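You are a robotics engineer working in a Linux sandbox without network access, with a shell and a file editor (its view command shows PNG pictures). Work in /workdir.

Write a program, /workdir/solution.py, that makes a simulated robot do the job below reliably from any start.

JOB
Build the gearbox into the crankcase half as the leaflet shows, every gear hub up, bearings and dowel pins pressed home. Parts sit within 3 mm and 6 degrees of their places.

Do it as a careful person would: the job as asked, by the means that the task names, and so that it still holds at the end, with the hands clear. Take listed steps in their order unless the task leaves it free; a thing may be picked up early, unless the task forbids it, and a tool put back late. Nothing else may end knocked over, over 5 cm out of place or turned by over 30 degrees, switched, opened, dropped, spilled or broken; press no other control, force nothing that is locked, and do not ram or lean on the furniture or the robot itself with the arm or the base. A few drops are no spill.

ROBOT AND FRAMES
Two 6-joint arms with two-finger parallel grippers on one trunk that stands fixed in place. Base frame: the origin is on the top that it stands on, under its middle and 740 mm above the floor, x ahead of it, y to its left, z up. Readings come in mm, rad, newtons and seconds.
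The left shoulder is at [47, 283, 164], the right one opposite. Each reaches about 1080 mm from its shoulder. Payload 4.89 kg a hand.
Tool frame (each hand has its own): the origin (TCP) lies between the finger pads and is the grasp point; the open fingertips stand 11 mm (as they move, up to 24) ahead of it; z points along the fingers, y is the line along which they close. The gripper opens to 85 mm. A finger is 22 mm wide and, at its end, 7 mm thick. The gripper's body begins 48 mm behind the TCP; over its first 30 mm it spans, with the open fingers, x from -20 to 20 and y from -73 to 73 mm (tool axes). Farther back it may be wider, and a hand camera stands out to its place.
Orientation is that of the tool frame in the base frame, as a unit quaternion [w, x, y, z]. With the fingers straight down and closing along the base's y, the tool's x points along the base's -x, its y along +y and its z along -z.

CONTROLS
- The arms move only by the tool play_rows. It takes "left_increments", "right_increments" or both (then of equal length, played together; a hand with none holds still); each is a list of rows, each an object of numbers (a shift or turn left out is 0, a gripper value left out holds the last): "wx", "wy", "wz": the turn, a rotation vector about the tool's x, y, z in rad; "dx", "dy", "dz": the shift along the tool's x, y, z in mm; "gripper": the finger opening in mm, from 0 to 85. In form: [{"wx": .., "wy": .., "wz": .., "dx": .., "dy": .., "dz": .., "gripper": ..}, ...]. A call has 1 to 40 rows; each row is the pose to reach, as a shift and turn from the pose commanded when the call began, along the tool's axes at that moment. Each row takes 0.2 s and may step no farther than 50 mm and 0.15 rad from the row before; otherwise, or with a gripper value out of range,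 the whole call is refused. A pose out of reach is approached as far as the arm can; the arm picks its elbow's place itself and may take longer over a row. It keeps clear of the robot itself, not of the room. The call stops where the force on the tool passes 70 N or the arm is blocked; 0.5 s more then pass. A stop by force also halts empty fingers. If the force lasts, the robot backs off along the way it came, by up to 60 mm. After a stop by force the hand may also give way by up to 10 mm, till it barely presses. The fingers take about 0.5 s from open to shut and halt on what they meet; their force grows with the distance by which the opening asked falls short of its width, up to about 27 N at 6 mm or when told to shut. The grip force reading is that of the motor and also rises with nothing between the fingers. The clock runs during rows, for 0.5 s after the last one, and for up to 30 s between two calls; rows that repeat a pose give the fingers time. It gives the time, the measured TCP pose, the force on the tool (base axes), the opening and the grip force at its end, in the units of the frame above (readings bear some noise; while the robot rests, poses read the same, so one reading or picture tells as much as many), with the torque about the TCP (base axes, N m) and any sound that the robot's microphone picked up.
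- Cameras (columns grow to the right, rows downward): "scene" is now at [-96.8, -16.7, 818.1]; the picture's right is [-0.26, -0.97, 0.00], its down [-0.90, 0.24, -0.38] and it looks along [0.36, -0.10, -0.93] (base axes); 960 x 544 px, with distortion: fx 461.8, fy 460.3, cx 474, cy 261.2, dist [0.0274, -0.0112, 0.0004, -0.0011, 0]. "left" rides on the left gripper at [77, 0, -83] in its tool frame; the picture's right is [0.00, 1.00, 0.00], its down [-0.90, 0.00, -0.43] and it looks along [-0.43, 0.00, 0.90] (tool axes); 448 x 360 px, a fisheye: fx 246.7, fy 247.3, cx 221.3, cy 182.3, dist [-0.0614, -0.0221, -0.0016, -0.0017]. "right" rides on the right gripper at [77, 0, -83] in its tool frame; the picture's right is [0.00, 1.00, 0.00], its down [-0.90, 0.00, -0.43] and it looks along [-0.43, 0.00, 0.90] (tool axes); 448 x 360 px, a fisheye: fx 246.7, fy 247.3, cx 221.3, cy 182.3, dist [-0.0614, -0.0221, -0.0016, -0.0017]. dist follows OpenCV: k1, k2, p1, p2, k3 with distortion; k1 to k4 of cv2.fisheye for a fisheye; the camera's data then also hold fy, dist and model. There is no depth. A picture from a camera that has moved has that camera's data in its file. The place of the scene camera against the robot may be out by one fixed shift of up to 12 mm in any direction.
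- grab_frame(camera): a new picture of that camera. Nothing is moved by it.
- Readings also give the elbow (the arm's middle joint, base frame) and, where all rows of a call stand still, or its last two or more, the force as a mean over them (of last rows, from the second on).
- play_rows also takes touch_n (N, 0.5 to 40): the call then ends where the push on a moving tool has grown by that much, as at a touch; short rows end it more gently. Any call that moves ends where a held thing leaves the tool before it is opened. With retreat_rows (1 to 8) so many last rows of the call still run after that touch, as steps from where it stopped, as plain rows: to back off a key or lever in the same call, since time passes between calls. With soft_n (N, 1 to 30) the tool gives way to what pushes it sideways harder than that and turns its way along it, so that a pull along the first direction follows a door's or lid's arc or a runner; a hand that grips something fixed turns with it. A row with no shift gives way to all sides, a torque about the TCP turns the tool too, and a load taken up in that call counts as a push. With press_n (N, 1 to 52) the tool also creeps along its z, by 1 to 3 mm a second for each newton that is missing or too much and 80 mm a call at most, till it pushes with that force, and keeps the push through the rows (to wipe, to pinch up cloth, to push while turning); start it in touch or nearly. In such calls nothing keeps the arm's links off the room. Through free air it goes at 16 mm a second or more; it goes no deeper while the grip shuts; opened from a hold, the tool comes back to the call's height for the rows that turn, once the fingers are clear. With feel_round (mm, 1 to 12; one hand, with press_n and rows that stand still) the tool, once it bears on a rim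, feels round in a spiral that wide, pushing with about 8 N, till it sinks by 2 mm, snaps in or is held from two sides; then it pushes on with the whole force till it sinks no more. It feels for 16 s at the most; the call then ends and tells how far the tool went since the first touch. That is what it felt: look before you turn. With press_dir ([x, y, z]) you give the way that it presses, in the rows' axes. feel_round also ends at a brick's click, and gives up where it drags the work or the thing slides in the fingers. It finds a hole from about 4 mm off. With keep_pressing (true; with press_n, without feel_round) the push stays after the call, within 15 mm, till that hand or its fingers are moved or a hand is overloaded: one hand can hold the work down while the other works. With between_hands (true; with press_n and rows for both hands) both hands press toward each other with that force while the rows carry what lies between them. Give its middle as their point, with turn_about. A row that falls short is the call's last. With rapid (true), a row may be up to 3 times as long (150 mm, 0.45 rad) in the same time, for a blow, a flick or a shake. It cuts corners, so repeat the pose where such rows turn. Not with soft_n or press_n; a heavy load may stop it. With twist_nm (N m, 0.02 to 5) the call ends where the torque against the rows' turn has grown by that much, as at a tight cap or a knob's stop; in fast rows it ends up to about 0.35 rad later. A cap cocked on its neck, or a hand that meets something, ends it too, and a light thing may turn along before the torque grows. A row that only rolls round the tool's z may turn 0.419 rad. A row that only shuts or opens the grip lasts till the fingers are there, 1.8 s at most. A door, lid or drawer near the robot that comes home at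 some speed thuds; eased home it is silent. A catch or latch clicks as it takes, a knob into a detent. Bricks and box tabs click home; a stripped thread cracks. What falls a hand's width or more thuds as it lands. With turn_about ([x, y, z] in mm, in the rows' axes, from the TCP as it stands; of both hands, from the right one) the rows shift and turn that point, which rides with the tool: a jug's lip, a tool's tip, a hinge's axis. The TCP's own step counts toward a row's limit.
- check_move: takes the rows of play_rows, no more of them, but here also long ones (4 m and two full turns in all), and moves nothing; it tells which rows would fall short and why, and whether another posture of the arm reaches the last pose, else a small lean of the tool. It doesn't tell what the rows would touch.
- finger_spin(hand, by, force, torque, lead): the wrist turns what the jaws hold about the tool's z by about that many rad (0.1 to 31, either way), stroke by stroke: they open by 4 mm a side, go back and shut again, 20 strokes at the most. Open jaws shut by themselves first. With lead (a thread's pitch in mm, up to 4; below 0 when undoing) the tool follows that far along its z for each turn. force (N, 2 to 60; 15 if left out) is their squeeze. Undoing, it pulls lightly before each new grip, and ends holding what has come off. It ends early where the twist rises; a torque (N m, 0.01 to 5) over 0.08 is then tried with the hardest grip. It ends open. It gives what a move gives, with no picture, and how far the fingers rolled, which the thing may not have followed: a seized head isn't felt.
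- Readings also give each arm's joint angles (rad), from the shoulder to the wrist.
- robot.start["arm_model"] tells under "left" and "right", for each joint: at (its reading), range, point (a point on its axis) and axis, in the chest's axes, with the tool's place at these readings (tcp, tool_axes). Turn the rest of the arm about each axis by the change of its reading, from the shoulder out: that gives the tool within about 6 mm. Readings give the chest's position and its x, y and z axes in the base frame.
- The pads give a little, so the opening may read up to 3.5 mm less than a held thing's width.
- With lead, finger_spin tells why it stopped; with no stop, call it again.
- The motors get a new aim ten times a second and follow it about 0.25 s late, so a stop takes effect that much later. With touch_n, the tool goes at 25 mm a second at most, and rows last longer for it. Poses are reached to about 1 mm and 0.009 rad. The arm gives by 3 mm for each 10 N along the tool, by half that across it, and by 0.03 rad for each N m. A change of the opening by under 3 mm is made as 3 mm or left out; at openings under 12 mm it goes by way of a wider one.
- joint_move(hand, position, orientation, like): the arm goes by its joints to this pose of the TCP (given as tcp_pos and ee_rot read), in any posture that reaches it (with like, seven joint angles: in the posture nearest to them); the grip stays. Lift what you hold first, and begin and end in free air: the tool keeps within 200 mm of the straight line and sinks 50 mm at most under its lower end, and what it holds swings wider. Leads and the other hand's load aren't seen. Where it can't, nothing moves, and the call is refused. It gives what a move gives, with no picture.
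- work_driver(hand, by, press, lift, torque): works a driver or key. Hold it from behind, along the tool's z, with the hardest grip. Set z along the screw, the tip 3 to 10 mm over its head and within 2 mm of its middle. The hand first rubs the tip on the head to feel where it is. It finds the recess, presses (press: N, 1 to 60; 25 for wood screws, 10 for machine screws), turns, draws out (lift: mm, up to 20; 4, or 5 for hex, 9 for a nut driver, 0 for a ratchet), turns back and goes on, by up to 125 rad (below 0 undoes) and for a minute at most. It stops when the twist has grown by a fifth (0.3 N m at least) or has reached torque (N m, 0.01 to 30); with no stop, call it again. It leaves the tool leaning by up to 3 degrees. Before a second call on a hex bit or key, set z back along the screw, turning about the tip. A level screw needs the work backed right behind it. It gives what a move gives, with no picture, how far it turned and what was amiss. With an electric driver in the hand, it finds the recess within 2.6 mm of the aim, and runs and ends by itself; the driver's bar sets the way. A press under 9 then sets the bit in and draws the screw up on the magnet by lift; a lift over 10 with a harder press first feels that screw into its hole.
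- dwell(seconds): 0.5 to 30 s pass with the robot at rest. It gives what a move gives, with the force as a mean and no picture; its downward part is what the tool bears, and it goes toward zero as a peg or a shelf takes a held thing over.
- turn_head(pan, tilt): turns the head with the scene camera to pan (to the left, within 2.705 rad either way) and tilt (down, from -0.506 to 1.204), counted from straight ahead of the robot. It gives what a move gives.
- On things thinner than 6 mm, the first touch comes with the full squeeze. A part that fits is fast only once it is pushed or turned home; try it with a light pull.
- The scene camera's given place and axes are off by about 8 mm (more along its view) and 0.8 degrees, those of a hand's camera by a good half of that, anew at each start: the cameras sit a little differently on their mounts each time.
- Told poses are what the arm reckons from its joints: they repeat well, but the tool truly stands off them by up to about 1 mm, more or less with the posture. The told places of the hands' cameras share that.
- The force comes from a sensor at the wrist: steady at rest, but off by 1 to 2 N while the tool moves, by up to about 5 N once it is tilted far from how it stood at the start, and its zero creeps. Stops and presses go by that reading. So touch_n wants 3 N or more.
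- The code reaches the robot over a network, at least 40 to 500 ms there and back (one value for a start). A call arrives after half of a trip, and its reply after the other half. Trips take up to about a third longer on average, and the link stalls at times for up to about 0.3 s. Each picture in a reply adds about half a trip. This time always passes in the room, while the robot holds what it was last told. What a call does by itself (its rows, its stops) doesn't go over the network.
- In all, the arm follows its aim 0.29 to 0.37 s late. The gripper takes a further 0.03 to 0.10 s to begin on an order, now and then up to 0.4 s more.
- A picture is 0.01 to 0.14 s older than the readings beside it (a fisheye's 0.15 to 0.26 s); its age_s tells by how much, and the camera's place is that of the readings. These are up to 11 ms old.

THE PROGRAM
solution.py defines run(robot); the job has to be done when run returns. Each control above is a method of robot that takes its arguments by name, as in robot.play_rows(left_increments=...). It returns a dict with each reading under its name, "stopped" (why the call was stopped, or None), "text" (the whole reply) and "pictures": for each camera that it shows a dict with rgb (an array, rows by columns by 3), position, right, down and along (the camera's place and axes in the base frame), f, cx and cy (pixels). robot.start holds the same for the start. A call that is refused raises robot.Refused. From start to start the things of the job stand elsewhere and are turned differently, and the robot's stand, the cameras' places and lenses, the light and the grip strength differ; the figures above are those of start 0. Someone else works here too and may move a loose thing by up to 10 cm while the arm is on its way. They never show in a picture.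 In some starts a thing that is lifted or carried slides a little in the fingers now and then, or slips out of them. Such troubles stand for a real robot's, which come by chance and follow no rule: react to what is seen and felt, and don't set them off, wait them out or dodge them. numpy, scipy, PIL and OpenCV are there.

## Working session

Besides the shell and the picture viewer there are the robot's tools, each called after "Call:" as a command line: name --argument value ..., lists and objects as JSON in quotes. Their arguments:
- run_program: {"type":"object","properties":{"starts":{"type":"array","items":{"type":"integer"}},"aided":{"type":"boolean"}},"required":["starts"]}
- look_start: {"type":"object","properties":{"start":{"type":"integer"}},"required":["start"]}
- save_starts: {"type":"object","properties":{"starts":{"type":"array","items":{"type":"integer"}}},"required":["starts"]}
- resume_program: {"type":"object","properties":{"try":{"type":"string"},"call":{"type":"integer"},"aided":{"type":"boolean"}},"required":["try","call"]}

Start 0 reads:
time: 0.0
left_tcp_pos: [505.2, 244.3, 300.0]
left_ee_rot: [0.0, 0.0, 1.0, 0.0]
left_force: [0.0, 0.0, 0.0]
left_moment: [0.0, 0.0, 0.0]
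left_width: 85.2
left_grip_force: 0.1
left_joint angles: [0.093, -0.07, 0.0, 1.759, 1.689, 1.571, 0.093]
left_elbow: [30.2, 416.1, 588.2]
right_tcp_pos: [543.8, -261.5, 300.1]
right_ee_rot: [0.0, 0.0, 1.0, 0.0]
right_force: [0.0, 0.0, 0.0]
right_moment: [0.0, 0.0, 0.0]
right_width: 85.2
right_grip_force: 0.1
right_joint angles: [0.051, 0.003, 0.0, 1.686, 1.689, 1.571, 0.051]
right_elbow: [61.1, -413.1, 589.1]
chest position: [0.1, -0.0, 163.9]
chest axes: [[1.0, 0.0, 0.0], [0.0, 1.0, 0.0], [0.0, 0.0, 1.0]]
head pan, tilt: [-0.258, 1.187]
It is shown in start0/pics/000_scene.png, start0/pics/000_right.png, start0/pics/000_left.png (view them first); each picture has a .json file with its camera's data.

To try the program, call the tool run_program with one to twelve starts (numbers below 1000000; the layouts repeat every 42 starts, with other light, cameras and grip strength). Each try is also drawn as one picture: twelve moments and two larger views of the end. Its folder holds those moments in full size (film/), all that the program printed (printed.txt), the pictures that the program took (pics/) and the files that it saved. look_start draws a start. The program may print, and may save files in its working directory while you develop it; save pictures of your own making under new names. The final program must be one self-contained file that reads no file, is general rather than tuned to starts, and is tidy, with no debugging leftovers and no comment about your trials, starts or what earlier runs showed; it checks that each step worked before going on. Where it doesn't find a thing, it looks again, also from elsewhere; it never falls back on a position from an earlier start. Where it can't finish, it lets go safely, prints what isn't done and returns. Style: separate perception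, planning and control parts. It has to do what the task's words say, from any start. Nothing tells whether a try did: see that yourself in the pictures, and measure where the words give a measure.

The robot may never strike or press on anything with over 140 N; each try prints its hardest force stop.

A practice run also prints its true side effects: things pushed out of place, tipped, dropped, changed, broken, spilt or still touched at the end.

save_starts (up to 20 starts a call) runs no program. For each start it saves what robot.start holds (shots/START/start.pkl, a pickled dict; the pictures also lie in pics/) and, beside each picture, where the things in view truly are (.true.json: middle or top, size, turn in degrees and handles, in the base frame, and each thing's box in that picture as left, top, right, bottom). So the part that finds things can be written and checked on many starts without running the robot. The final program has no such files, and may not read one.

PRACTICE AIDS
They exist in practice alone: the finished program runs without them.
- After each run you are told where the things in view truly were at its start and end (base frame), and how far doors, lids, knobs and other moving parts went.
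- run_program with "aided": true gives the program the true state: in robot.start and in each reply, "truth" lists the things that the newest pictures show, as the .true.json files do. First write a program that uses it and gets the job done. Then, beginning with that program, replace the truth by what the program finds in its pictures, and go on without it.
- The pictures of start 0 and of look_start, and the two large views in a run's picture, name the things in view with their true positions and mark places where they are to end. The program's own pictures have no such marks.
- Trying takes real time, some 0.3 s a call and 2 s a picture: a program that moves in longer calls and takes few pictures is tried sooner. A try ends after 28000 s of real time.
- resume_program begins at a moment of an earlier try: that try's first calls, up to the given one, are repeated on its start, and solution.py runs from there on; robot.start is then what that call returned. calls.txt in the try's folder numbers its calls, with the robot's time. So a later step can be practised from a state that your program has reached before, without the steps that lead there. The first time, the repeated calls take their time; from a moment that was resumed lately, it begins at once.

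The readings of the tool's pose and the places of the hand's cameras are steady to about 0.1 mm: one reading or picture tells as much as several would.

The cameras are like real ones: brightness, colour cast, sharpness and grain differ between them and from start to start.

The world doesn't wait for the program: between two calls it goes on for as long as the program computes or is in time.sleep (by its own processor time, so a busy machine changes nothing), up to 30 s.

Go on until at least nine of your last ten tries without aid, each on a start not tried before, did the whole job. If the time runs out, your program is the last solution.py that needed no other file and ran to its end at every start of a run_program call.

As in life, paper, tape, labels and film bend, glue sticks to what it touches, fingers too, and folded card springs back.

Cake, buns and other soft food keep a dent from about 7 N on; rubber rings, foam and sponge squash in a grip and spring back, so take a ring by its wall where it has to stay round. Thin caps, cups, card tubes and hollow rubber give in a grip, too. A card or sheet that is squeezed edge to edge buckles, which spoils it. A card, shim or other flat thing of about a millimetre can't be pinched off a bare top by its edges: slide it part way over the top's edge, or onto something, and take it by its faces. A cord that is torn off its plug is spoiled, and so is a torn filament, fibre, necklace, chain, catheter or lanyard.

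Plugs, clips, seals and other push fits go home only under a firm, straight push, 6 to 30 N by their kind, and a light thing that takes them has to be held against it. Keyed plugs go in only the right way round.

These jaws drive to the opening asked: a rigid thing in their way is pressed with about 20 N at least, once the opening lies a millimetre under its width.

```bash
cd /workdir; ls -laR . | head -50; for f in start0/pics/*.json; do echo $f; cat $f; echo; done; nproc; free -g; python3 -c "import cv2, scipy, numpy, sys; print(cv2.__version__, scipy.__version__, numpy.__version__, sys.version)"; pip list 2>/dev/null
```

```text
.:
total 16
drwxr-xr-x  4 agent agent 4096 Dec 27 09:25 .
drwxr-xr-x 22 root  root  4096 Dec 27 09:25 ..
drwxr-xr-x  2 agent agent 4096 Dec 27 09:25 pics
drwxr-xr-x  3 agent agent 4096 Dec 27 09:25 start0

./pics:
total 8
drwxr-xr-x 2 agent agent 4096 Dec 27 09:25 .
drwxr-xr-x 4 agent agent 4096 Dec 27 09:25 ..

./start0:
total 12
drwxr-xr-x 3 agent agent 4096 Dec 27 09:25 .
drwxr-xr-x 4 agent agent 4096 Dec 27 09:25 ..
drwxr-xr-x 2 agent agent 4096 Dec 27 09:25 pics

./start0/pics:
total 1104
drwxr-xr-x 2 agent agent   4096 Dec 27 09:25 .
drwxr-xr-x 3 agent agent   4096 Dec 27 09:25 ..
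-rw-r--r-- 1 agent agent    269 Jan  1  1970 000_left.json
-rw-r--r-- 1 agent agent 264610 Jan  1  1970 000_left.png
-rw-r--r-- 1 agent agent    273 Jan  1  1970 000_right.json
-rw-r--r-- 1 agent agent 250754 Jan  1  1970 000_right.png
-rw-r--r-- 1 agent agent    275 Jan  1  1970 000_scene.json
-rw-r--r-- 1 agent agent 588997 Jan  1  1970 000_scene.png
start0/pics/000_left.json
{"position": [427.9, 242.8, 383.5], "right": [0.0023, 1.0, 0.0002], "down": [0.9024, -0.0022, 0.431], "along": [0.431, -0.0008, -0.9024], "f": 246.7, "cx": 221.3, "cy": 182.3, "fy": 247.3, "dist": [-0.0614, -0.0221, -0.0016, -0.0017], "model": "fisheye", "age_s": 0.19}
start0/pics/000_right.json
{"position": [466.1, -261.1, 383.5], "right": [0.0011, 1.0, -0.0002], "down": [0.9026, -0.001, 0.4305], "along": [0.4305, -0.0006, -0.9026], "f": 246.7, "cx": 221.3, "cy": 182.3, "fy": 247.3, "dist": [-0.0614, -0.0221, -0.0016, -0.0017], "model": "fisheye", "age_s": 0.232}
start0/pics/000_scene.json
{"position": [-96.8, -16.7, 818.1], "right": [-0.2556, -0.9668, 0.0], "down": [-0.8961, 0.2369, -0.3754], "along": [0.3629, -0.0959, -0.9269], "f": 461.8, "cx": 474.0, "cy": 261.2, "fy": 460.3, "dist": [0.0274, -0.0112, 0.0004, -0.0011, 0], "model": "radial", "age_s": 0.074}
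2
               total        used        free      shared  buff/cache   available
Mem:               3           0           3           0           0           3
Swap:              0           0           0
4.12.0 1.16.1 2.3.5 3.13.15 (main, Aug  5 2026, 12:25:43) [GCC 15.3.0]
```

View /workdir/start0/pics/000_scene.png

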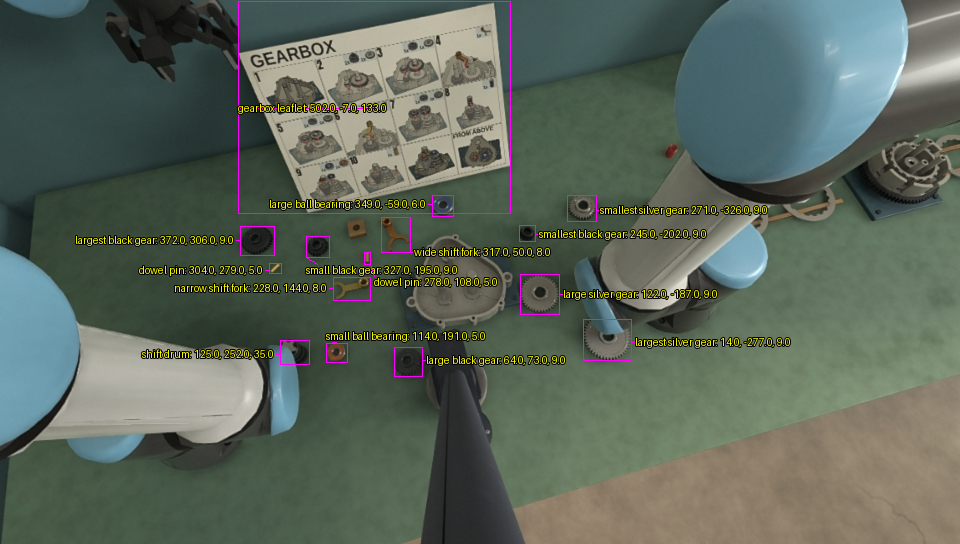

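View /workdir/start0/pics/000_right.png

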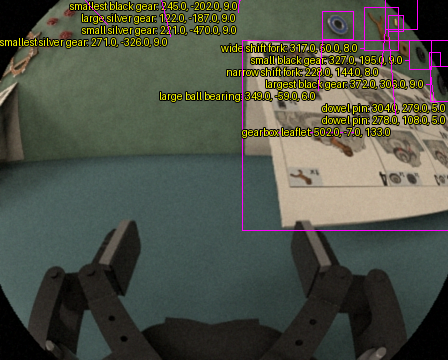

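View /workdir/start0/pics/000_left.png

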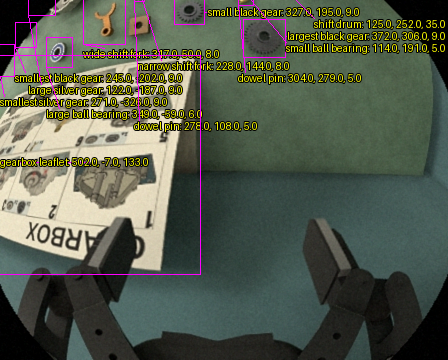

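Call:
save_starts --starts '[0,1,2,3,4,5,6,7,8,9,10,11,12,13,14,15,16,17,18,19]'

```text
shots/0: start.pkl, pics/000_scene.true.json, pics/000_right.true.json, pics/000_left.true.json
shots/1: start.pkl, pics/000_scene.true.json, pics/000_right.true.json, pics/000_left.true.json
shots/2: start.pkl, pics/000_scene.true.json, pics/000_right.true.json, pics/000_left.true.json
shots/3: start.pkl, pics/000_scene.true.json, pics/000_right.true.json, pics/000_left.true.json
shots/4: start.pkl, pics/000_scene.true.json, pics/000_right.true.json, pics/000_left.true.json
shots/5: start.pkl, pics/000_scene.true.json, pics/000_right.true.json, pics/000_left.true.json
shots/6: start.pkl, pics/000_scene.true.json, pics/000_right.true.json, pics/000_left.true.json
shots/7: start.pkl, pics/000_scene.true.json, pics/000_right.true.json, pics/000_left.true.json
shots/8: start.pkl, pics/000_scene.true.json, pics/000_right.true.json, pics/000_left.true.json
shots/9: start.pkl, pics/000_scene.true.json, pics/000_right.true.json, pics/000_left.true.json
shots/10: start.pkl, pics/000_scene.true.json, pics/000_right.true.json, pics/000_left.true.json
shots/11: start.pkl, pics/000_scene.true.json, pics/000_right.true.json, pics/000_left.true.json
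shots/12: start.pkl, pics/000_scene.true.json, pics/000_right.true.json, pics/000_left.true.json
shots/13: start.pkl, pics/000_scene.true.json, pics/000_right.true.json, pics/000_left.true.json
shots/14: start.pkl, pics/000_scene.true.json, pics/000_right.true.json, pics/000_left.true.json
shots/15: start.pkl, pics/000_scene.true.json, pics/000_right.true.json, pics/000_left.true.json
shots/16: start.pkl, pics/000_scene.true.json, pics/000_right.true.json, pics/000_left.true.json
shots/17: start.pkl, pics/000_scene.true.json, pics/000_right.true.json, pics/000_left.true.json
shots/18: start.pkl, pics/000_scene.true.json, pics/000_right.true.json, pics/000_left.true.json
shots/19: start.pkl, pics/000_scene.true.json, pics/000_right.true.json, pics/000_left.true.json
```

```bash
cd /workdir; ls -R shots/0; cat shots/0/pics/000_scene.true.json; echo; python3 -c "
import pickle
d=pickle.load(open('shots/0/start.pkl','rb'))
for k,v in d.items():
    if k=='pictures':
        for c,p in v.items(): print(c,{a:(b.shape if a=='rgb' else b) for a,b in p.items()})
    else: print(k,repr(v))
"
```

```text
shots/0:
pics
start.pkl

shots/0/pics:
000_left.json
000_left.png
000_left.true.json
000_right.json
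000_right.png
000_right.true.json
000_scene.json
000_scene.png
000_scene.true.json
{"time_s": 0.0, "things": [{"name": "smallest black gear", "centre": [245.0, -202.0, 9.0], "size": [25.0, 25.0, 17.0], "yaw": 96.0, "tilt": 0, "foot_top_z": [0.0, 17.0], "box": [519, 225, 535, 241]}, {"name": "largest silver gear", "centre": [14.0, -277.0, 9.0], "size": [78.0, 78.0, 17.0], "yaw": -99.0, "tilt": 0, "foot_top_z": [0.0, 17.0], "box": [583, 319, 631, 360]}, {"name": "small black gear", "centre": [327.0, 195.0, 9.0], "size": [36.0, 36.0, 17.0], "yaw": 175.0, "tilt": 0, "foot_top_z": [0.0, 17.0], "box": [306, 236, 329, 257]}, {"name": "large silver gear", "centre": [122.0, -187.0, 9.0], "size": [67.0, 67.0, 17.0], "yaw": -46.0, "tilt": 0, "foot_top_z": [0.0, 17.0], "box": [520, 274, 559, 314]}, {"name": "large black gear", "centre": [64.0, 73.0, 9.0], "size": [45.0, 45.0, 17.0], "yaw": 165.0, "tilt": 0, "foot_top_z": [0.0, 17.0], "box": [394, 347, 422, 376]}, {"name": "small silver gear", "centre": [221.0, -470.0, 9.0], "size": [59.0, 59.0, 17.0], "yaw": 125.0, "tilt": 0, "foot_top_z": [0.0, 17.0]}, {"name": "largest black gear", "centre": [372.0, 306.0, 9.0], "size": [53.0, 53.0, 17.0], "yaw": -77.0, "tilt": 0, "foot_top_z": [0.0, 17.0], "box": [240, 226, 274, 255]}, {"name": "smallest silver gear", "centre": [271.0, -326.0, 9.0], "size": [50.0, 50.0, 17.0], "yaw": 36.0, "tilt": 0, "foot_top_z": [0.0, 17.0], "box": [567, 195, 596, 221]}, {"name": "wide shift fork", "centre": [317.0, 50.0, 8.0], "size": [66.0, 41.0, 16.0], "yaw": -166.0, "tilt": 0, "foot_top_z": [0.0, 16.0], "box": [381, 217, 410, 252]}, {"name": "narrow shift fork", "centre": [228.0, 144.0, 8.0], "size": [65.0, 33.0, 16.0], "yaw": 90.0, "tilt": 0, "foot_top_z": [0.0, 16.0], "box": [333, 277, 370, 300]}, {"name":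 "shift drum", "centre": [125.0, 252.0, 35.0], "size": [32.0, 32.0, 70.0], "yaw": 169.0, "tilt": 0, "foot_top_z": [0.0, 70.0], "box": [280, 340, 309, 364]}, {"name": "small ball bearing", "centre": [114.0, 191.0, 5.0], "size": [32.0, 32.0, 10.0], "yaw": -64.0, "tilt": 0, "foot_top_z": [0.0, 10.0], "box": [326, 343, 347, 362]}, {"name": "large ball bearing", "centre": [349.0, -59.0, 6.0], "size": [40.0, 40.0, 12.0], "yaw": 113.0, "tilt": 0, "foot_top_z": [0.0, 12.0], "box": [432, 195, 453, 216]}, {"name": "dowel pin", "centre": [304.0, 279.0, 5.0], "size": [10.0, 10.0, 20.0], "yaw": 36.0, "tilt": 90, "foot_top_z": [0.0, 10.0], "box": [269, 263, 281, 273]}, {"name": "dowel pin", "centre": [278.0, 108.0, 5.0], "size": [10.0, 10.0, 20.0], "yaw": 79.0, "tilt": 90, "foot_top_z": [0.0, 10.0], "box": [364, 252, 370, 264]}, {"name": "gearbox leaflet", "centre": [502.0, -7.0, 133.0], "size": [420.0, 193.0, 265.0], "yaw": -90.0, "tilt": 0, "foot_top_z": [0.0, 265.0], "box": [238, 1, 510, 213]}]}
stopped None
text 'time: 0.0\nleft_tcp_pos: [505.2, 244.3, 300.0]\nleft_ee_rot: [0.0, 0.0, 1.0, 0.0]\nleft_force: [0.0, 0.0, 0.0]\nleft_moment: [0.0, 0.0, 0.0]\nleft_width: 85.2\nleft_grip_force: 0.1\nleft_joint angles: [0.093, -0.07, 0.0, 1.759, 1.689, 1.571, 0.093]\nleft_elbow: [30.2, 416.1, 588.2]\nright_tcp_pos: [543.8, -261.5, 300.1]\nright_ee_rot: [0.0, 0.0, 1.0, 0.0]\nright_force: [0.0, 0.0, 0.0]\nright_moment: [0.0, 0.0, 0.0]\nright_width: 85.2\nright_grip_force: 0.1\nright_joint angles: [0.051, 0.003, 0.0, 1.686, 1.689, 1.571, 0.051]\nright_elbow: [61.1, -413.1, 589.1]\nchest position: [0.1, -0.0, 163.9]\nchest axes: [[1.0, 0.0, 0.0], [0.0, 1.0, 0.0], [0.0, 0.0, 1.0]]\nhead pan, tilt: [-0.258, 1.187]'
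time 0.0
left_tcp_pos [505.2, 244.3, 300.0]
left_ee_rot [0.0, 0.0, 1.0, 0.0]
left_force [0.0, 0.0, 0.0]
left_moment [0.0, 0.0, 0.0]
left_width 85.2
left_grip_force 0.1
left_joint angles [0.093, -0.07, 0.0, 1.759, 1.689, 1.571, 0.093]
left_elbow [30.2, 416.1, 588.2]
right_tcp_pos [543.8, -261.5, 300.1]
right_ee_rot [0.0, 0.0, 1.0, 0.0]
right_force [0.0, 0.0, 0.0]
right_moment [0.0, 0.0, 0.0]
right_width 85.2
right_grip_force 0.1
right_joint angles [0.051, 0.003, 0.0, 1.686, 1.689, 1.571, 0.051]
right_elbow [61.1, -413.1, 589.1]
chest position [0.1, -0.0, 163.9]
chest axes [[1.0, 0.0, 0.0], [0.0, 1.0, 0.0], [0.0, 0.0, 1.0]]
head pan, tilt [-0.258, 1.187]
scene {'position': array([-96.8, -16.7, 818.1]), 'right': array([-0.2556, -0.9668,  0.    ]), 'down': array([-0.8961,  0.2369, -0.3754]), 'along': array([ 0.3629, -0.0959, -0.9269]), 'f': 461.8, 'cx': 474.0, 'cy': 261.2, 'fy': 460.3, 'dist': array([ 0.0274, -0.0112,  0.0004, -0.0011,  0.    ]), 'model': 'radial', 'age_s': 0.074, 'rgb': (544, 960, 3)}
right {'position': array([ 466.1, -261.1,  383.5]), 'right': array([ 1.1e-03,  1.0e+00, -2.0e-04]), 'down': array([ 0.9026, -0.001 ,  0.4305]), 'along': array([ 4.305e-01, -6.000e-04, -9.026e-01]), 'f': 246.7, 'cx': 221.3, 'cy': 182.3, 'fy': 247.3, 'dist': array([-0.0614, -0.0221, -0.0016, -0.0017]), 'model': 'fisheye', 'age_s': 0.232, 'rgb': (360, 448, 3)}
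left {'position': array([427.9, 242.8, 383.5]), 'right': array([2.3e-03, 1.0e+00, 2.0e-04]), 'down': array([ 0.9024, -0.0022,  0.431 ]), 'along': array([ 4.310e-01, -8.000e-04, -9.024e-01]), 'f': 246.7, 'cx': 221.3, 'cy': 182.3, 'fy': 247.3, 'dist': array([-0.0614, -0.0221, -0.0016, -0.0017]), 'model': 'fisheye', 'age_s': 0.19, 'rgb': (360, 448, 3)}
arm_model {'left': {'at': [0.0925, -0.06999, 0.0, 1.75859, 1.68878, 1.5708, 0.09233], 'range': [[-2.96706, 2.96706], [-1.65806, 1.95477], [0.0, 0.0], [0.03491, 2.86234], [-1.15192, 4.76475], [-2.96706, 2.96706], [-3.05433, 3.05433]], 'point': [[60.0, 420.0, 0.0], [47.2, 282.6, 0.0], [47.2, 282.6, 0.0], [29.8, 415.8, 424.0], [417.4, 379.8, 377.9], [405.6, 253.3, 377.9], [505.2, 244.1, 278.0]], 'axis': [[0.0, 0.0, -1.0], [0.0924, 0.9957, 0.0], [0.0, 0.0, 0.0], [0.0924, 0.9957, 0.0], [-0.0924, -0.9957, 0.0], [0.9957, -0.0924, 0.0002], [-0.0002, 0.0, 1.0]], 'slides': [False, False, False, False, False, False, False], 'tcp': [505.3, 244.1, 135.9], 'tool_axes': [[-1.0, 0.0002, -0.0002], [0.0002, 1.0, 0.0], [0.0002, 0.0, -1.0]]}, 'right': {'at': [0.05044, 0.00436, 0.0, 1.68581, 1.69018, 1.57115, 0.04974], 'range': [[-2.96706, 2.96706], [-1.65806, 1.95477], [0.0, 0.0], [0.03491, 2.86234], [-1.15192, 4.76475], [-2.96706, 2.96706], [-3.05433, 3.05433]], 'point': [[60.0, -420.0, 0.0], [53.0, -282.2, 0.0], [53.0, -282.2, 0.0], [61.5, -412.9, 425.0], [450.2, -393.3, 378.4], [443.8, -266.5, 378.4], [543.7, -261.5, 278.4]], 'axis': [[0.0, 0.0, 1.0], [-0.0504, 0.9987, 0.0], [0.0, 0.0, 0.0], [-0.0504, 0.9987, 0.0], [0.0504, -0.9987, 0.0], [-0.9987, -0.0504, -0.0002], [0.0002, -0.0004, -1.0]], 'slides': [False, False, False, False, False, False, False], 'tcp': [543.7, -261.5, 136.4], 'tool_axes': [[-1.0, -0.0006, -0.0002], [-0.0006, 1.0, -0.0004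], [0.0002, -0.0004, -1.0]]}}
```

Call:
save_starts --starts '[20,21,22,23,24,25,26,27,28,29,30,31,32,33,34,35,36,37,38,39]'

```text
shots/20: start.pkl, pics/000_scene.true.json, pics/000_right.true.json, pics/000_left.true.json
shots/21: start.pkl, pics/000_scene.true.json, pics/000_right.true.json, pics/000_left.true.json
shots/22: start.pkl, pics/000_scene.true.json, pics/000_right.true.json, pics/000_left.true.json
shots/23: start.pkl, pics/000_scene.true.json, pics/000_right.true.json, pics/000_left.true.json
shots/24: start.pkl, pics/000_scene.true.json, pics/000_right.true.json, pics/000_left.true.json
shots/25: start.pkl, pics/000_scene.true.json, pics/000_right.true.json, pics/000_left.true.json
shots/26: start.pkl, pics/000_scene.true.json, pics/000_right.true.json, pics/000_left.true.json
shots/27: start.pkl, pics/000_scene.true.json, pics/000_right.true.json, pics/000_left.true.json
shots/28: start.pkl, pics/000_scene.true.json, pics/000_right.true.json, pics/000_left.true.json
shots/29: start.pkl, pics/000_scene.true.json, pics/000_right.true.json, pics/000_left.true.json
shots/30: start.pkl, pics/000_scene.true.json, pics/000_right.true.json, pics/000_left.true.json
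shots/31: start.pkl, pics/000_scene.true.json, pics/000_right.true.json, pics/000_left.true.json
shots/32: start.pkl, pics/000_scene.true.json, pics/000_right.true.json, pics/000_left.true.json
shots/33: start.pkl, pics/000_scene.true.json, pics/000_right.true.json, pics/000_left.true.json
shots/34: start.pkl, pics/000_scene.true.json, pics/000_right.true.json, pics/000_left.true.json
shots/35: start.pkl, pics/000_scene.true.json, pics/000_right.true.json, pics/000_left.true.json
shots/36: start.pkl, pics/000_scene.true.json, pics/000_right.true.json, pics/000_left.true.json
shots/37: start.pkl, pics/000_scene.true.json, pics/000_right.true.json, pics/000_left.true.json
shots/38: start.pkl, pics/000_scene.true.json, pics/000_right.true.json, pics/000_left.true.json
shots/39: start.pkl, pics/000_scene.true.json, pics/000_right.true.json, pics/000_left.true.json
```

Call:
save_starts --starts '[40,41,42,43]'

```text
shots/40: start.pkl, pics/000_scene.true.json, pics/000_right.true.json, pics/000_left.true.json
shots/41: start.pkl, pics/000_scene.true.json, pics/000_right.true.json, pics/000_left.true.json
shots/42: start.pkl, pics/000_scene.true.json, pics/000_right.true.json, pics/000_left.true.json
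shots/43: start.pkl, pics/000_scene.true.json, pics/000_right.true.json, pics/000_left.true.json
```

```bash
cd /workdir; mkdir -p v; cat > mont.py <<'E'
import pickle,sys,numpy as np,cv2
def scene(s): return pickle.load(open(f'shots/{s}/start.pkl','rb'))['pictures']['scene']['rgb'][...,::-1]
if __name__=='__main__':
    ss=[int(a) for a in sys.argv[2:]]
    ims=[scene(s).copy() for s in ss]
    for s,i in zip(ss,ims): cv2.putText(i,str(s),(10,530),0,1,(0,255,255),2)
    rows=[np.hstack(ims[i:i+2]) for i in range(0,len(ims),2)]
    cv2.imwrite(sys.argv[1],np.vstack(rows))
E
python3 mont.py v/a.png 1 2 3 4 5 6; python3 -c "
from mont import *
cv2.imwrite('v/b.png',cv2.resize(scene(0)[0:400,220:660],None,fx=3.5,fy=3.5,interpolation=cv2.INTER_CUBIC))"
```

```text
(no output)
```

View /workdir/v/a.png

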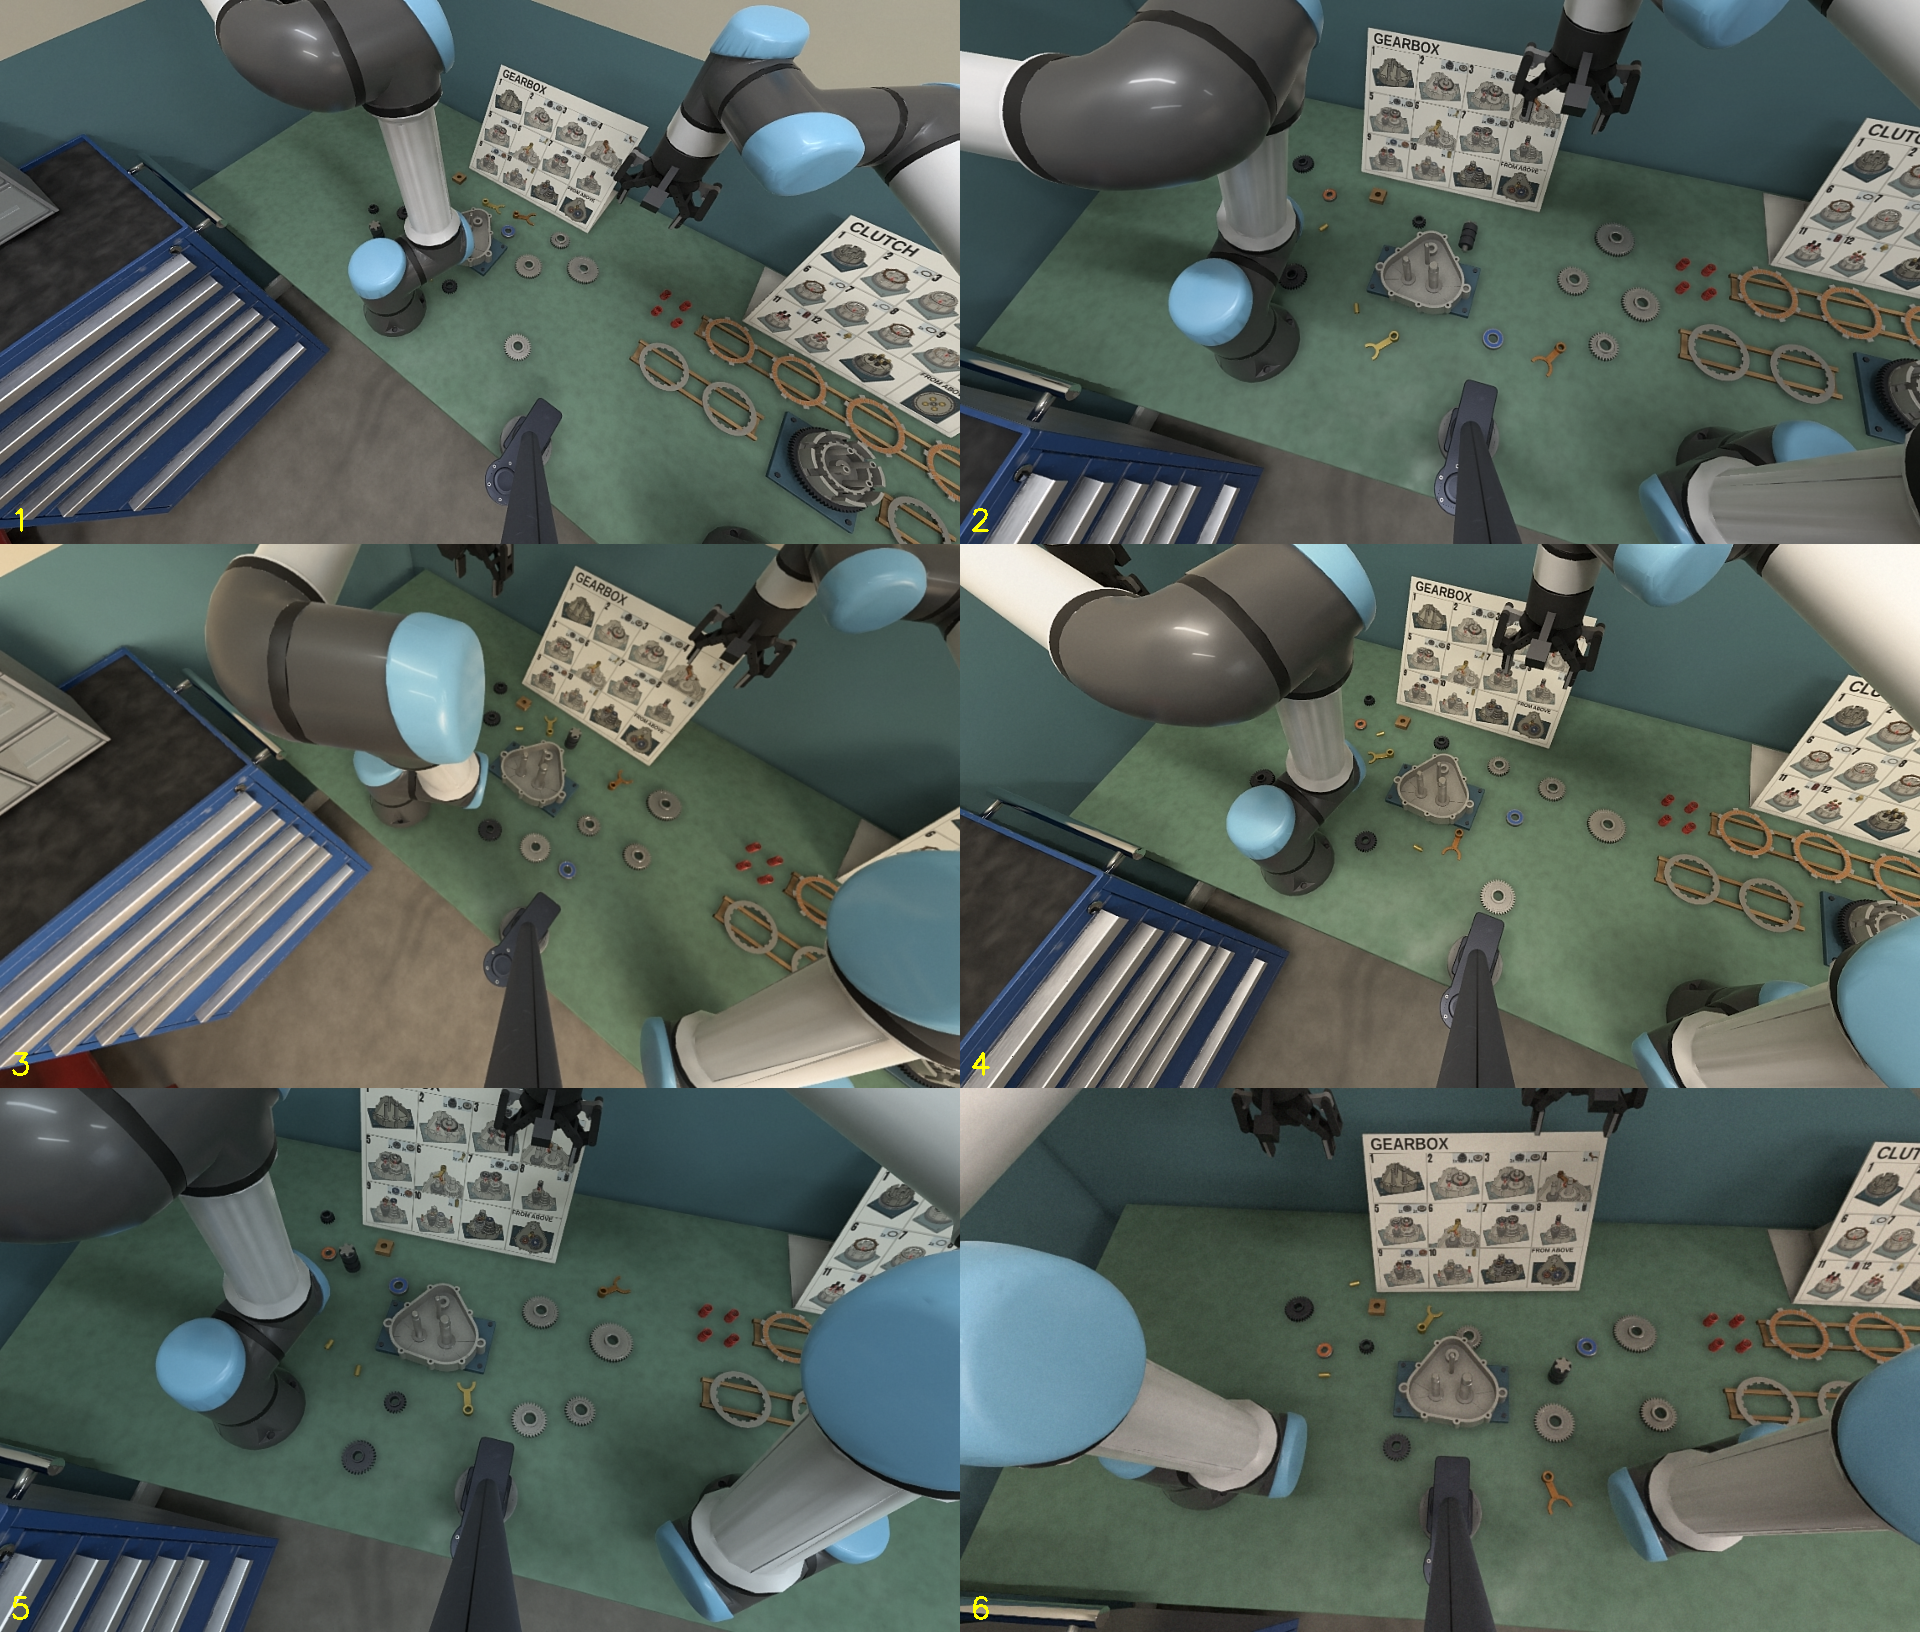

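View /workdir/v/b.png

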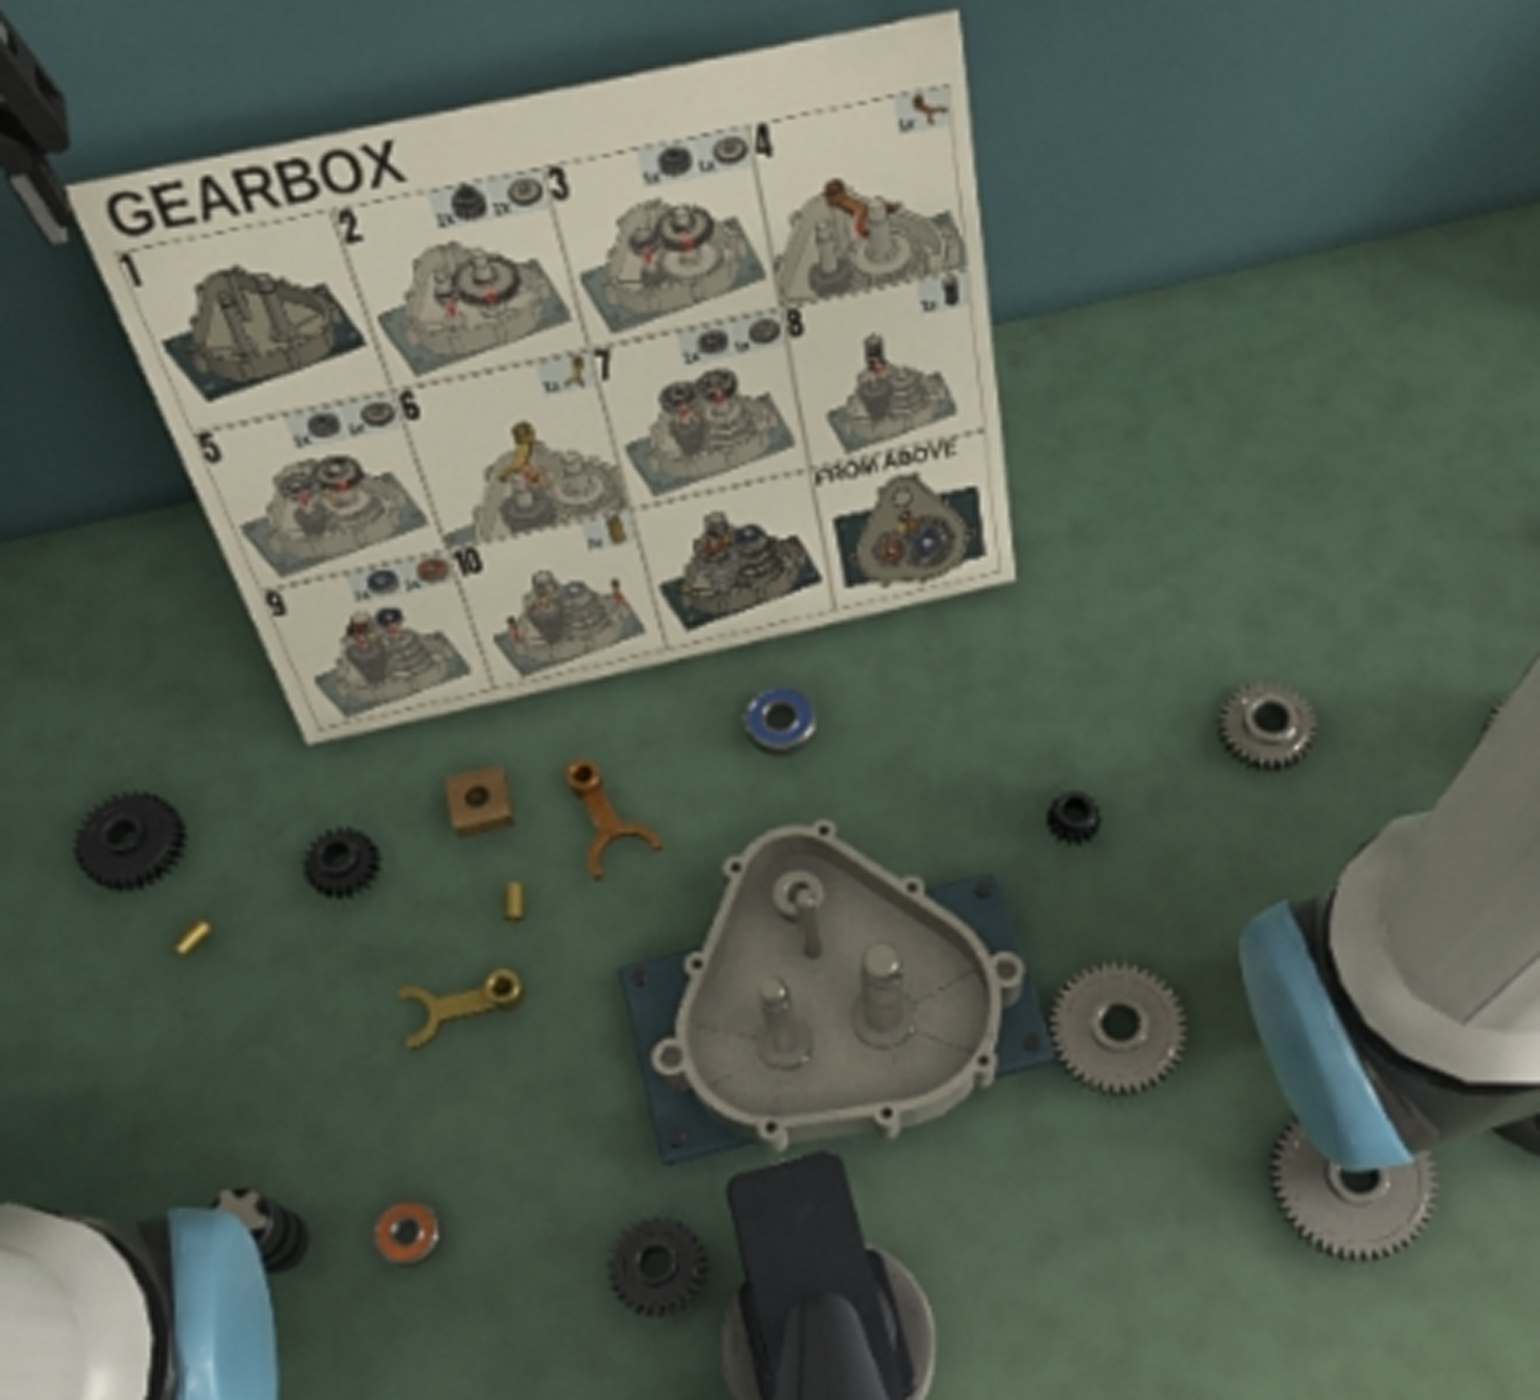

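```bash
cd /workdir; cat > tr.py <<'E'
import json,pickle,numpy as np
def truth(s):
    out={}
    for c in ['scene','left','right']:
        for t in json.load(open(f'shots/{s}/pics/000_{c}.true.json'))['things']:
            out[(t['name'],tuple(t['centre']))]=t
    return list(out.values())
def start(s): return pickle.load(open(f'shots/{s}/start.pkl','rb'))
E
python3 -c "
from tr import *
import collections
names=collections.defaultdict(list)
for s in range(44):
    T=truth(s); d=start(s)
    for t in T: names[t['name']].append((tuple(t['size']),t['tilt'],tuple(t['foot_top_z'])))
    L=[t for t in T if t['name']=='gearbox leaflet']
    print(s,len(T),[(l['centre'],l['yaw']) for l in L],d['left_tcp_pos'],d['right_tcp_pos'],d['head pan, tilt'],d['pictures']['scene']['position'])
for n,v in names.items(): print(n,collections.Counter(v))
"
```

```text
0 16 [([502.0, -7.0, 133.0], -90.0)] [505.2, 244.3, 300.0] [543.8, -261.5, 300.1] [-0.258, 1.187] [-96.8 -16.7 818.1]
1 16 [] [350.6, 890.7, 373.4] [385.0, 48.8, 349.9] [0.654, 1.045] [-98.1  47.6 828.2]
2 16 [([597.0, 166.0, 133.0], -90.0)] [176.5, 784.6, 326.2] [387.7, -15.0, 376.8] [0.283, 1.103] [-89.9  20.4 823.9]
3 16 [([642.0, 202.0, 133.0], -91.0)] [441.5, 490.8, 332.9] [560.8, 20.7, 306.6] [0.702, 1.161] [-108.3   43.8  819.9]
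4 16 [([645.0, 199.0, 133.0], -90.0)] [282.5, 761.3, 348.5] [384.0, 55.9, 374.9] [0.382, 1.093] [-91.4  27.6 824.7]
5 16 [([588.0, 170.0, 133.0], -90.0)] [290.4, 765.4, 293.9] [473.6, 29.3, 293.1] [0.232, 1.138] [-92.   16.  821.4]
6 16 [([540.0, -33.0, 133.0], -87.0)] [496.5, 261.2, 304.3] [454.2, -136.4, 393.0] [0.065, 1.115] [-88.2   4.7 822.9]
7 16 [([629.0, 214.0, 133.0], -92.0)] [315.9, 757.7, 320.3] [388.3, -3.5, 361.1] [0.312, 1.14] [-93.7  21.5 821.2]
8 16 [([629.0, 204.0, 133.0], -90.0)] [149.4, 792.2, 292.2] [383.1, 66.1, 300.2] [0.246, 1.11] [-89.8  17.6 823.3]
9 16 [([592.0, 150.0, 133.0], -90.0)] [312.3, 753.7, 330.0] [389.5, -0.1, 357.8] [0.836, 1.108] [-111.4   53.8  823.5]
10 16 [([529.0, -205.0, 133.0], -91.0)] [474.3, -1.2, 384.8] [314.7, -772.9, 393.5] [-0.415, 1.119] [-94.5 -28.9 822.6]
11 16 [([543.0, -24.0, 133.0], -88.0)] [487.5, 367.3, 308.9] [559.7, -39.0, 317.4] [0.063, 1.129] [-89.4   4.4 822. ]
12 16 [([589.0, 142.0, 133.0], -90.0)] [404.1, 438.4, 331.2] [388.5, 5.9, 358.8] [0.108, 1.121] [-89.    7.8 822.6]
13 16 [([641.0, 204.0, 133.0], -88.0)] [144.7, 789.8, 343.0] [465.4, 90.0, 331.2] [0.209, 1.072] [-85.9  15.7 826.2]
14 16 [([516.0, -60.0, 133.0], -93.0)] [488.3, 277.6, 312.7] [462.8, -105.6, 373.3] [-0.01, 1.133] [-8.970e+01 -8.000e-01  8.217e+02]
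15 16 [([589.0, 164.0, 133.0], -90.0)] [417.0, 478.2, 300.2] [388.1, -17.2, 362.8] [0.389, 1.143] [-95.8  26.4 821. ]
16 16 [([578.0, 145.0, 133.0], -91.0)] [144.8, 790.0, 369.6] [384.9, 54.0, 338.0] [0.093, 1.105] [-87.4   6.7 823.8]
17 16 [([548.0, -56.0, 133.0], -90.0)] [490.6, 272.5, 376.0] [536.1, -163.4, 358.7] [0.283, 1.082] [-88.1  20.8 825.4]
18 16 [([648.0, 202.0, 133.0], -91.0)] [301.6, 774.5, 349.7] [474.5, 18.8, 292.8] [0.202, 1.107] [-88.8  14.6 823.6]
19 16 [([545.0, -68.0, 133.0], -90.0)] [512.7, 228.9, 350.0] [519.8, -212.5, 340.8] [-0.218, 1.084] [-87.1 -16.2 825.3]
20 16 [([533.0, 58.0, 133.0], -85.0)] [500.8, 253.1, 350.1] [514.5, -224.9, 367.9] [0.147, 1.147] [-91.8  10.1 820.7]
21 16 [([542.0, 100.0, 133.0], -90.0)] [386.4, 475.0, 341.5] [384.9, 53.9, 370.7] [-0.002, 1.159] [-9.210e+01 -2.000e-01  8.199e+02]
22 16 [([592.0, 100.0, 133.0], -90.0)] [332.8, 732.1, 331.8] [388.2, 13.8, 365.4] [0.37, 1.126] [-93.8  25.7 822.2]
23 16 [([635.0, 209.0, 133.0], -89.0)] [410.2, 534.1, 293.0] [388.3, 12.7, 370.1] [0.408, 1.089] [-91.9  29.5 824.9]
24 16 [([637.0, 141.0, 133.0], -89.0)] [171.9, 812.0, 378.5] [466.2, 87.1, 331.0] [0.45, 1.084] [-92.7  32.6 825.3]
25 16 [] [470.9, -56.7, 388.6] [178.5, -791.4, 337.7] [-0.386, 1.1] [-91.9 -27.6 824.1]
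26 16 [([546.0, -117.0, 133.0], -91.0)] [462.2, 108.2, 382.5] [467.8, -311.1, 349.4] [-0.262, 1.127] [-91.7 -18.3 822.1]
27 16 [([542.0, -100.0, 133.0], -90.0)] [540.9, 299.6, 322.7] [522.6, -204.1, 351.8] [-0.075, 1.089] [-85.9  -5.5 825. ]
28 16 [([538.0, -6.0, 133.0], -90.0)] [513.7, 226.1, 380.8] [518.4, -214.4, 327.1] [-0.23, 1.178] [-95.5 -15.1 818.7]
29 16 [([536.0, -68.0, 133.0], -88.0)] [548.2, 119.3, 329.3] [474.0, -300.1, 306.1] [-0.26, 1.145] [-93.1 -17.9 821. ]
30 16 [([553.0, -40.0, 133.0], -90.0)] [467.5, 310.2, 299.5] [456.6, -129.0, 386.7] [-0.131, 1.169] [-93.6  -8.8 819.2]
31 16 [([590.0, 85.0, 133.0], -92.0)] [486.7, 279.6, 368.5] [465.3, -94.4, 358.9] [0.033, 1.136] [-89.9   2.3 821.6]
32 16 [([526.0, 20.0, 133.0], -94.0)] [463.8, 314.4, 385.4] [473.8, -29.2, 359.9] [0.199, 1.098] [-87.9  14.5 824.3]
33 16 [([539.0, 27.0, 133.0], -89.0)] [516.3, 219.6, 319.7] [532.5, -177.4, 287.9] [-0.194, 1.176] [-94.9 -12.7 818.8]
34 16 [([542.0, -200.0, 133.0], -90.0)] [561.3, -3.2, 324.4] [307.0, -779.1, 392.0] [-0.4, 1.134] [-95.3 -27.4 821.7]
35 16 [([650.0, 206.0, 133.0], -90.0)] [330.3, 776.5, 383.9] [560.9, -7.4, 334.5] [0.379, 1.103] [-92.1  27.  823.9]
36 16 [([540.0, 22.0, 133.0], -92.0)] [574.7, 245.3, 294.1] [524.7, -198.1, 289.6] [0.016, 1.075] [-84.6   1.1 825.9]
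37 16 [([542.0, -172.0, 133.0], -90.0)] [545.9, 129.7, 288.1] [545.4, -334.0, 343.8] [-0.099, 1.203] [-96.4  -6.3 817.1]
38 16 [([549.0, -122.0, 133.0], -89.0)] [559.7, 38.6, 359.1] [526.1, -405.5, 386.3] [-0.274, 1.18] [-96.5 -17.9 818.5]
39 16 [([542.0, 0.0, 133.0], -90.0)] [547.4, 121.7, 307.2] [516.4, -371.0, 305.8] [-0.202, 1.143] [-92. -14. 821.]
40 16 [([536.0, -11.0, 133.0], -90.0)] [501.4, 251.9, 312.5] [508.6, -236.7, 341.7] [-0.133, 1.161] [-92.8  -8.9 819.8]
41 16 [([542.0, -50.0, 133.0], -90.0)] [525.6, 199.0, 336.0] [493.6, -266.8, 351.8] [0.077, 1.189] [-95.1   5.  818. ]
42 16 [([502.0, -7.0, 133.0], -90.0)] [506.0, 243.5, 297.5] [510.0, -234.0, 303.1] [-0.155, 1.234] [-99.9  -9.4 815.1]
43 16 [] [206.8, 924.8, 384.6] [558.7, 48.6, 310.6] [0.805, 1.025] [-104.7   57.5  829.9]
smallest black gear Counter({((25.0, 25.0, 17.0), 0, (0.0, 17.0)): 44})
largest silver gear Counter({((78.0, 78.0, 17.0), 0, (0.0, 17.0)): 44})
small black gear Counter({((36.0, 36.0, 17.0), 0, (0.0, 17.0)): 44})
large silver gear Counter({((67.0, 67.0, 17.0), 0, (0.0, 17.0)): 44})
large black gear Counter({((45.0, 45.0, 17.0), 0, (0.0, 17.0)): 44})
small silver gear Counter({((59.0, 59.0, 17.0), 0, (0.0, 17.0)): 44})
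largest black gear Counter({((53.0, 53.0, 17.0), 0, (0.0, 17.0)): 44})
smallest silver gear Counter({((50.0, 50.0, 17.0), 0, (0.0, 17.0)): 44})
wide shift fork Counter({((66.0, 41.0, 16.0), 0, (0.0, 16.0)): 44})
narrow shift fork Counter({((65.0, 33.0, 16.0), 0, (0.0, 16.0)): 44})
shift drum Counter({((32.0, 32.0, 70.0), 0, (0.0, 70.0)): 42, ((32.0, 32.0, 70.0), 90, (-2.0, 35.0)): 1, ((32.0, 32.0, 70.0), 90, (-2.0, 34.0)): 1})
small ball bearing Counter({((32.0, 32.0, 10.0), 0, (0.0, 10.0)): 44})
large ball bearing Counter({((40.0, 40.0, 12.0), 0, (0.0, 12.0)): 44})
dowel pin Counter({((10.0, 10.0, 20.0), 90, (0.0, 10.0)): 88})
gearbox leaflet Counter({((420.0, 193.0, 265.0), 0, (0.0, 265.0)): 41})
red spring Counter({((19.0, 19.0, 27.0), 0, (0.0, 27.0)): 2})
bright steel plate Counter({((107.0, 107.0, 2.0), 0, (9.0, 11.0)): 1})
```

Call:
look_start --start 6

```text
time: 0.0
left_tcp_pos: [496.5, 261.2, 304.3]
left_ee_rot: [0.0, 0.0, 1.0, 0.0]
left_force: [0.0, 0.0, 0.0]
left_moment: [0.0, 0.0, 0.0]
left_width: 85.3
left_grip_force: 0.0
left_joint angles: [0.056, -0.106, 0.0, 1.78, 1.672, 1.571, 0.056]
left_elbow: [15.1, 416.0, 586.9]
right_tcp_pos: [454.2, -136.4, 393.0]
right_ee_rot: [0.0, 0.0, 1.0, 0.0]
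right_force: [0.0, 0.0, 0.0]
right_moment: [0.0, 0.0, 0.0]
right_width: 85.3
right_grip_force: 0.0
right_joint angles: [0.344, -0.052, 0.0, 1.504, 1.45, 1.571, 0.344]
right_elbow: [37.1, -421.0, 588.1]
chest position: [0.1, -0.0, 164.0]
chest axes: [[1.0, 0.0, 0.0], [0.0, 1.0, 0.0], [0.0, 0.0, 1.0]]
head pan, tilt: [0.065, 1.115]
pictures: runs/004_start6/pics/000_scene.png, runs/004_start6/pics/000_right.png, runs/004_start6/pics/000_left.png
```

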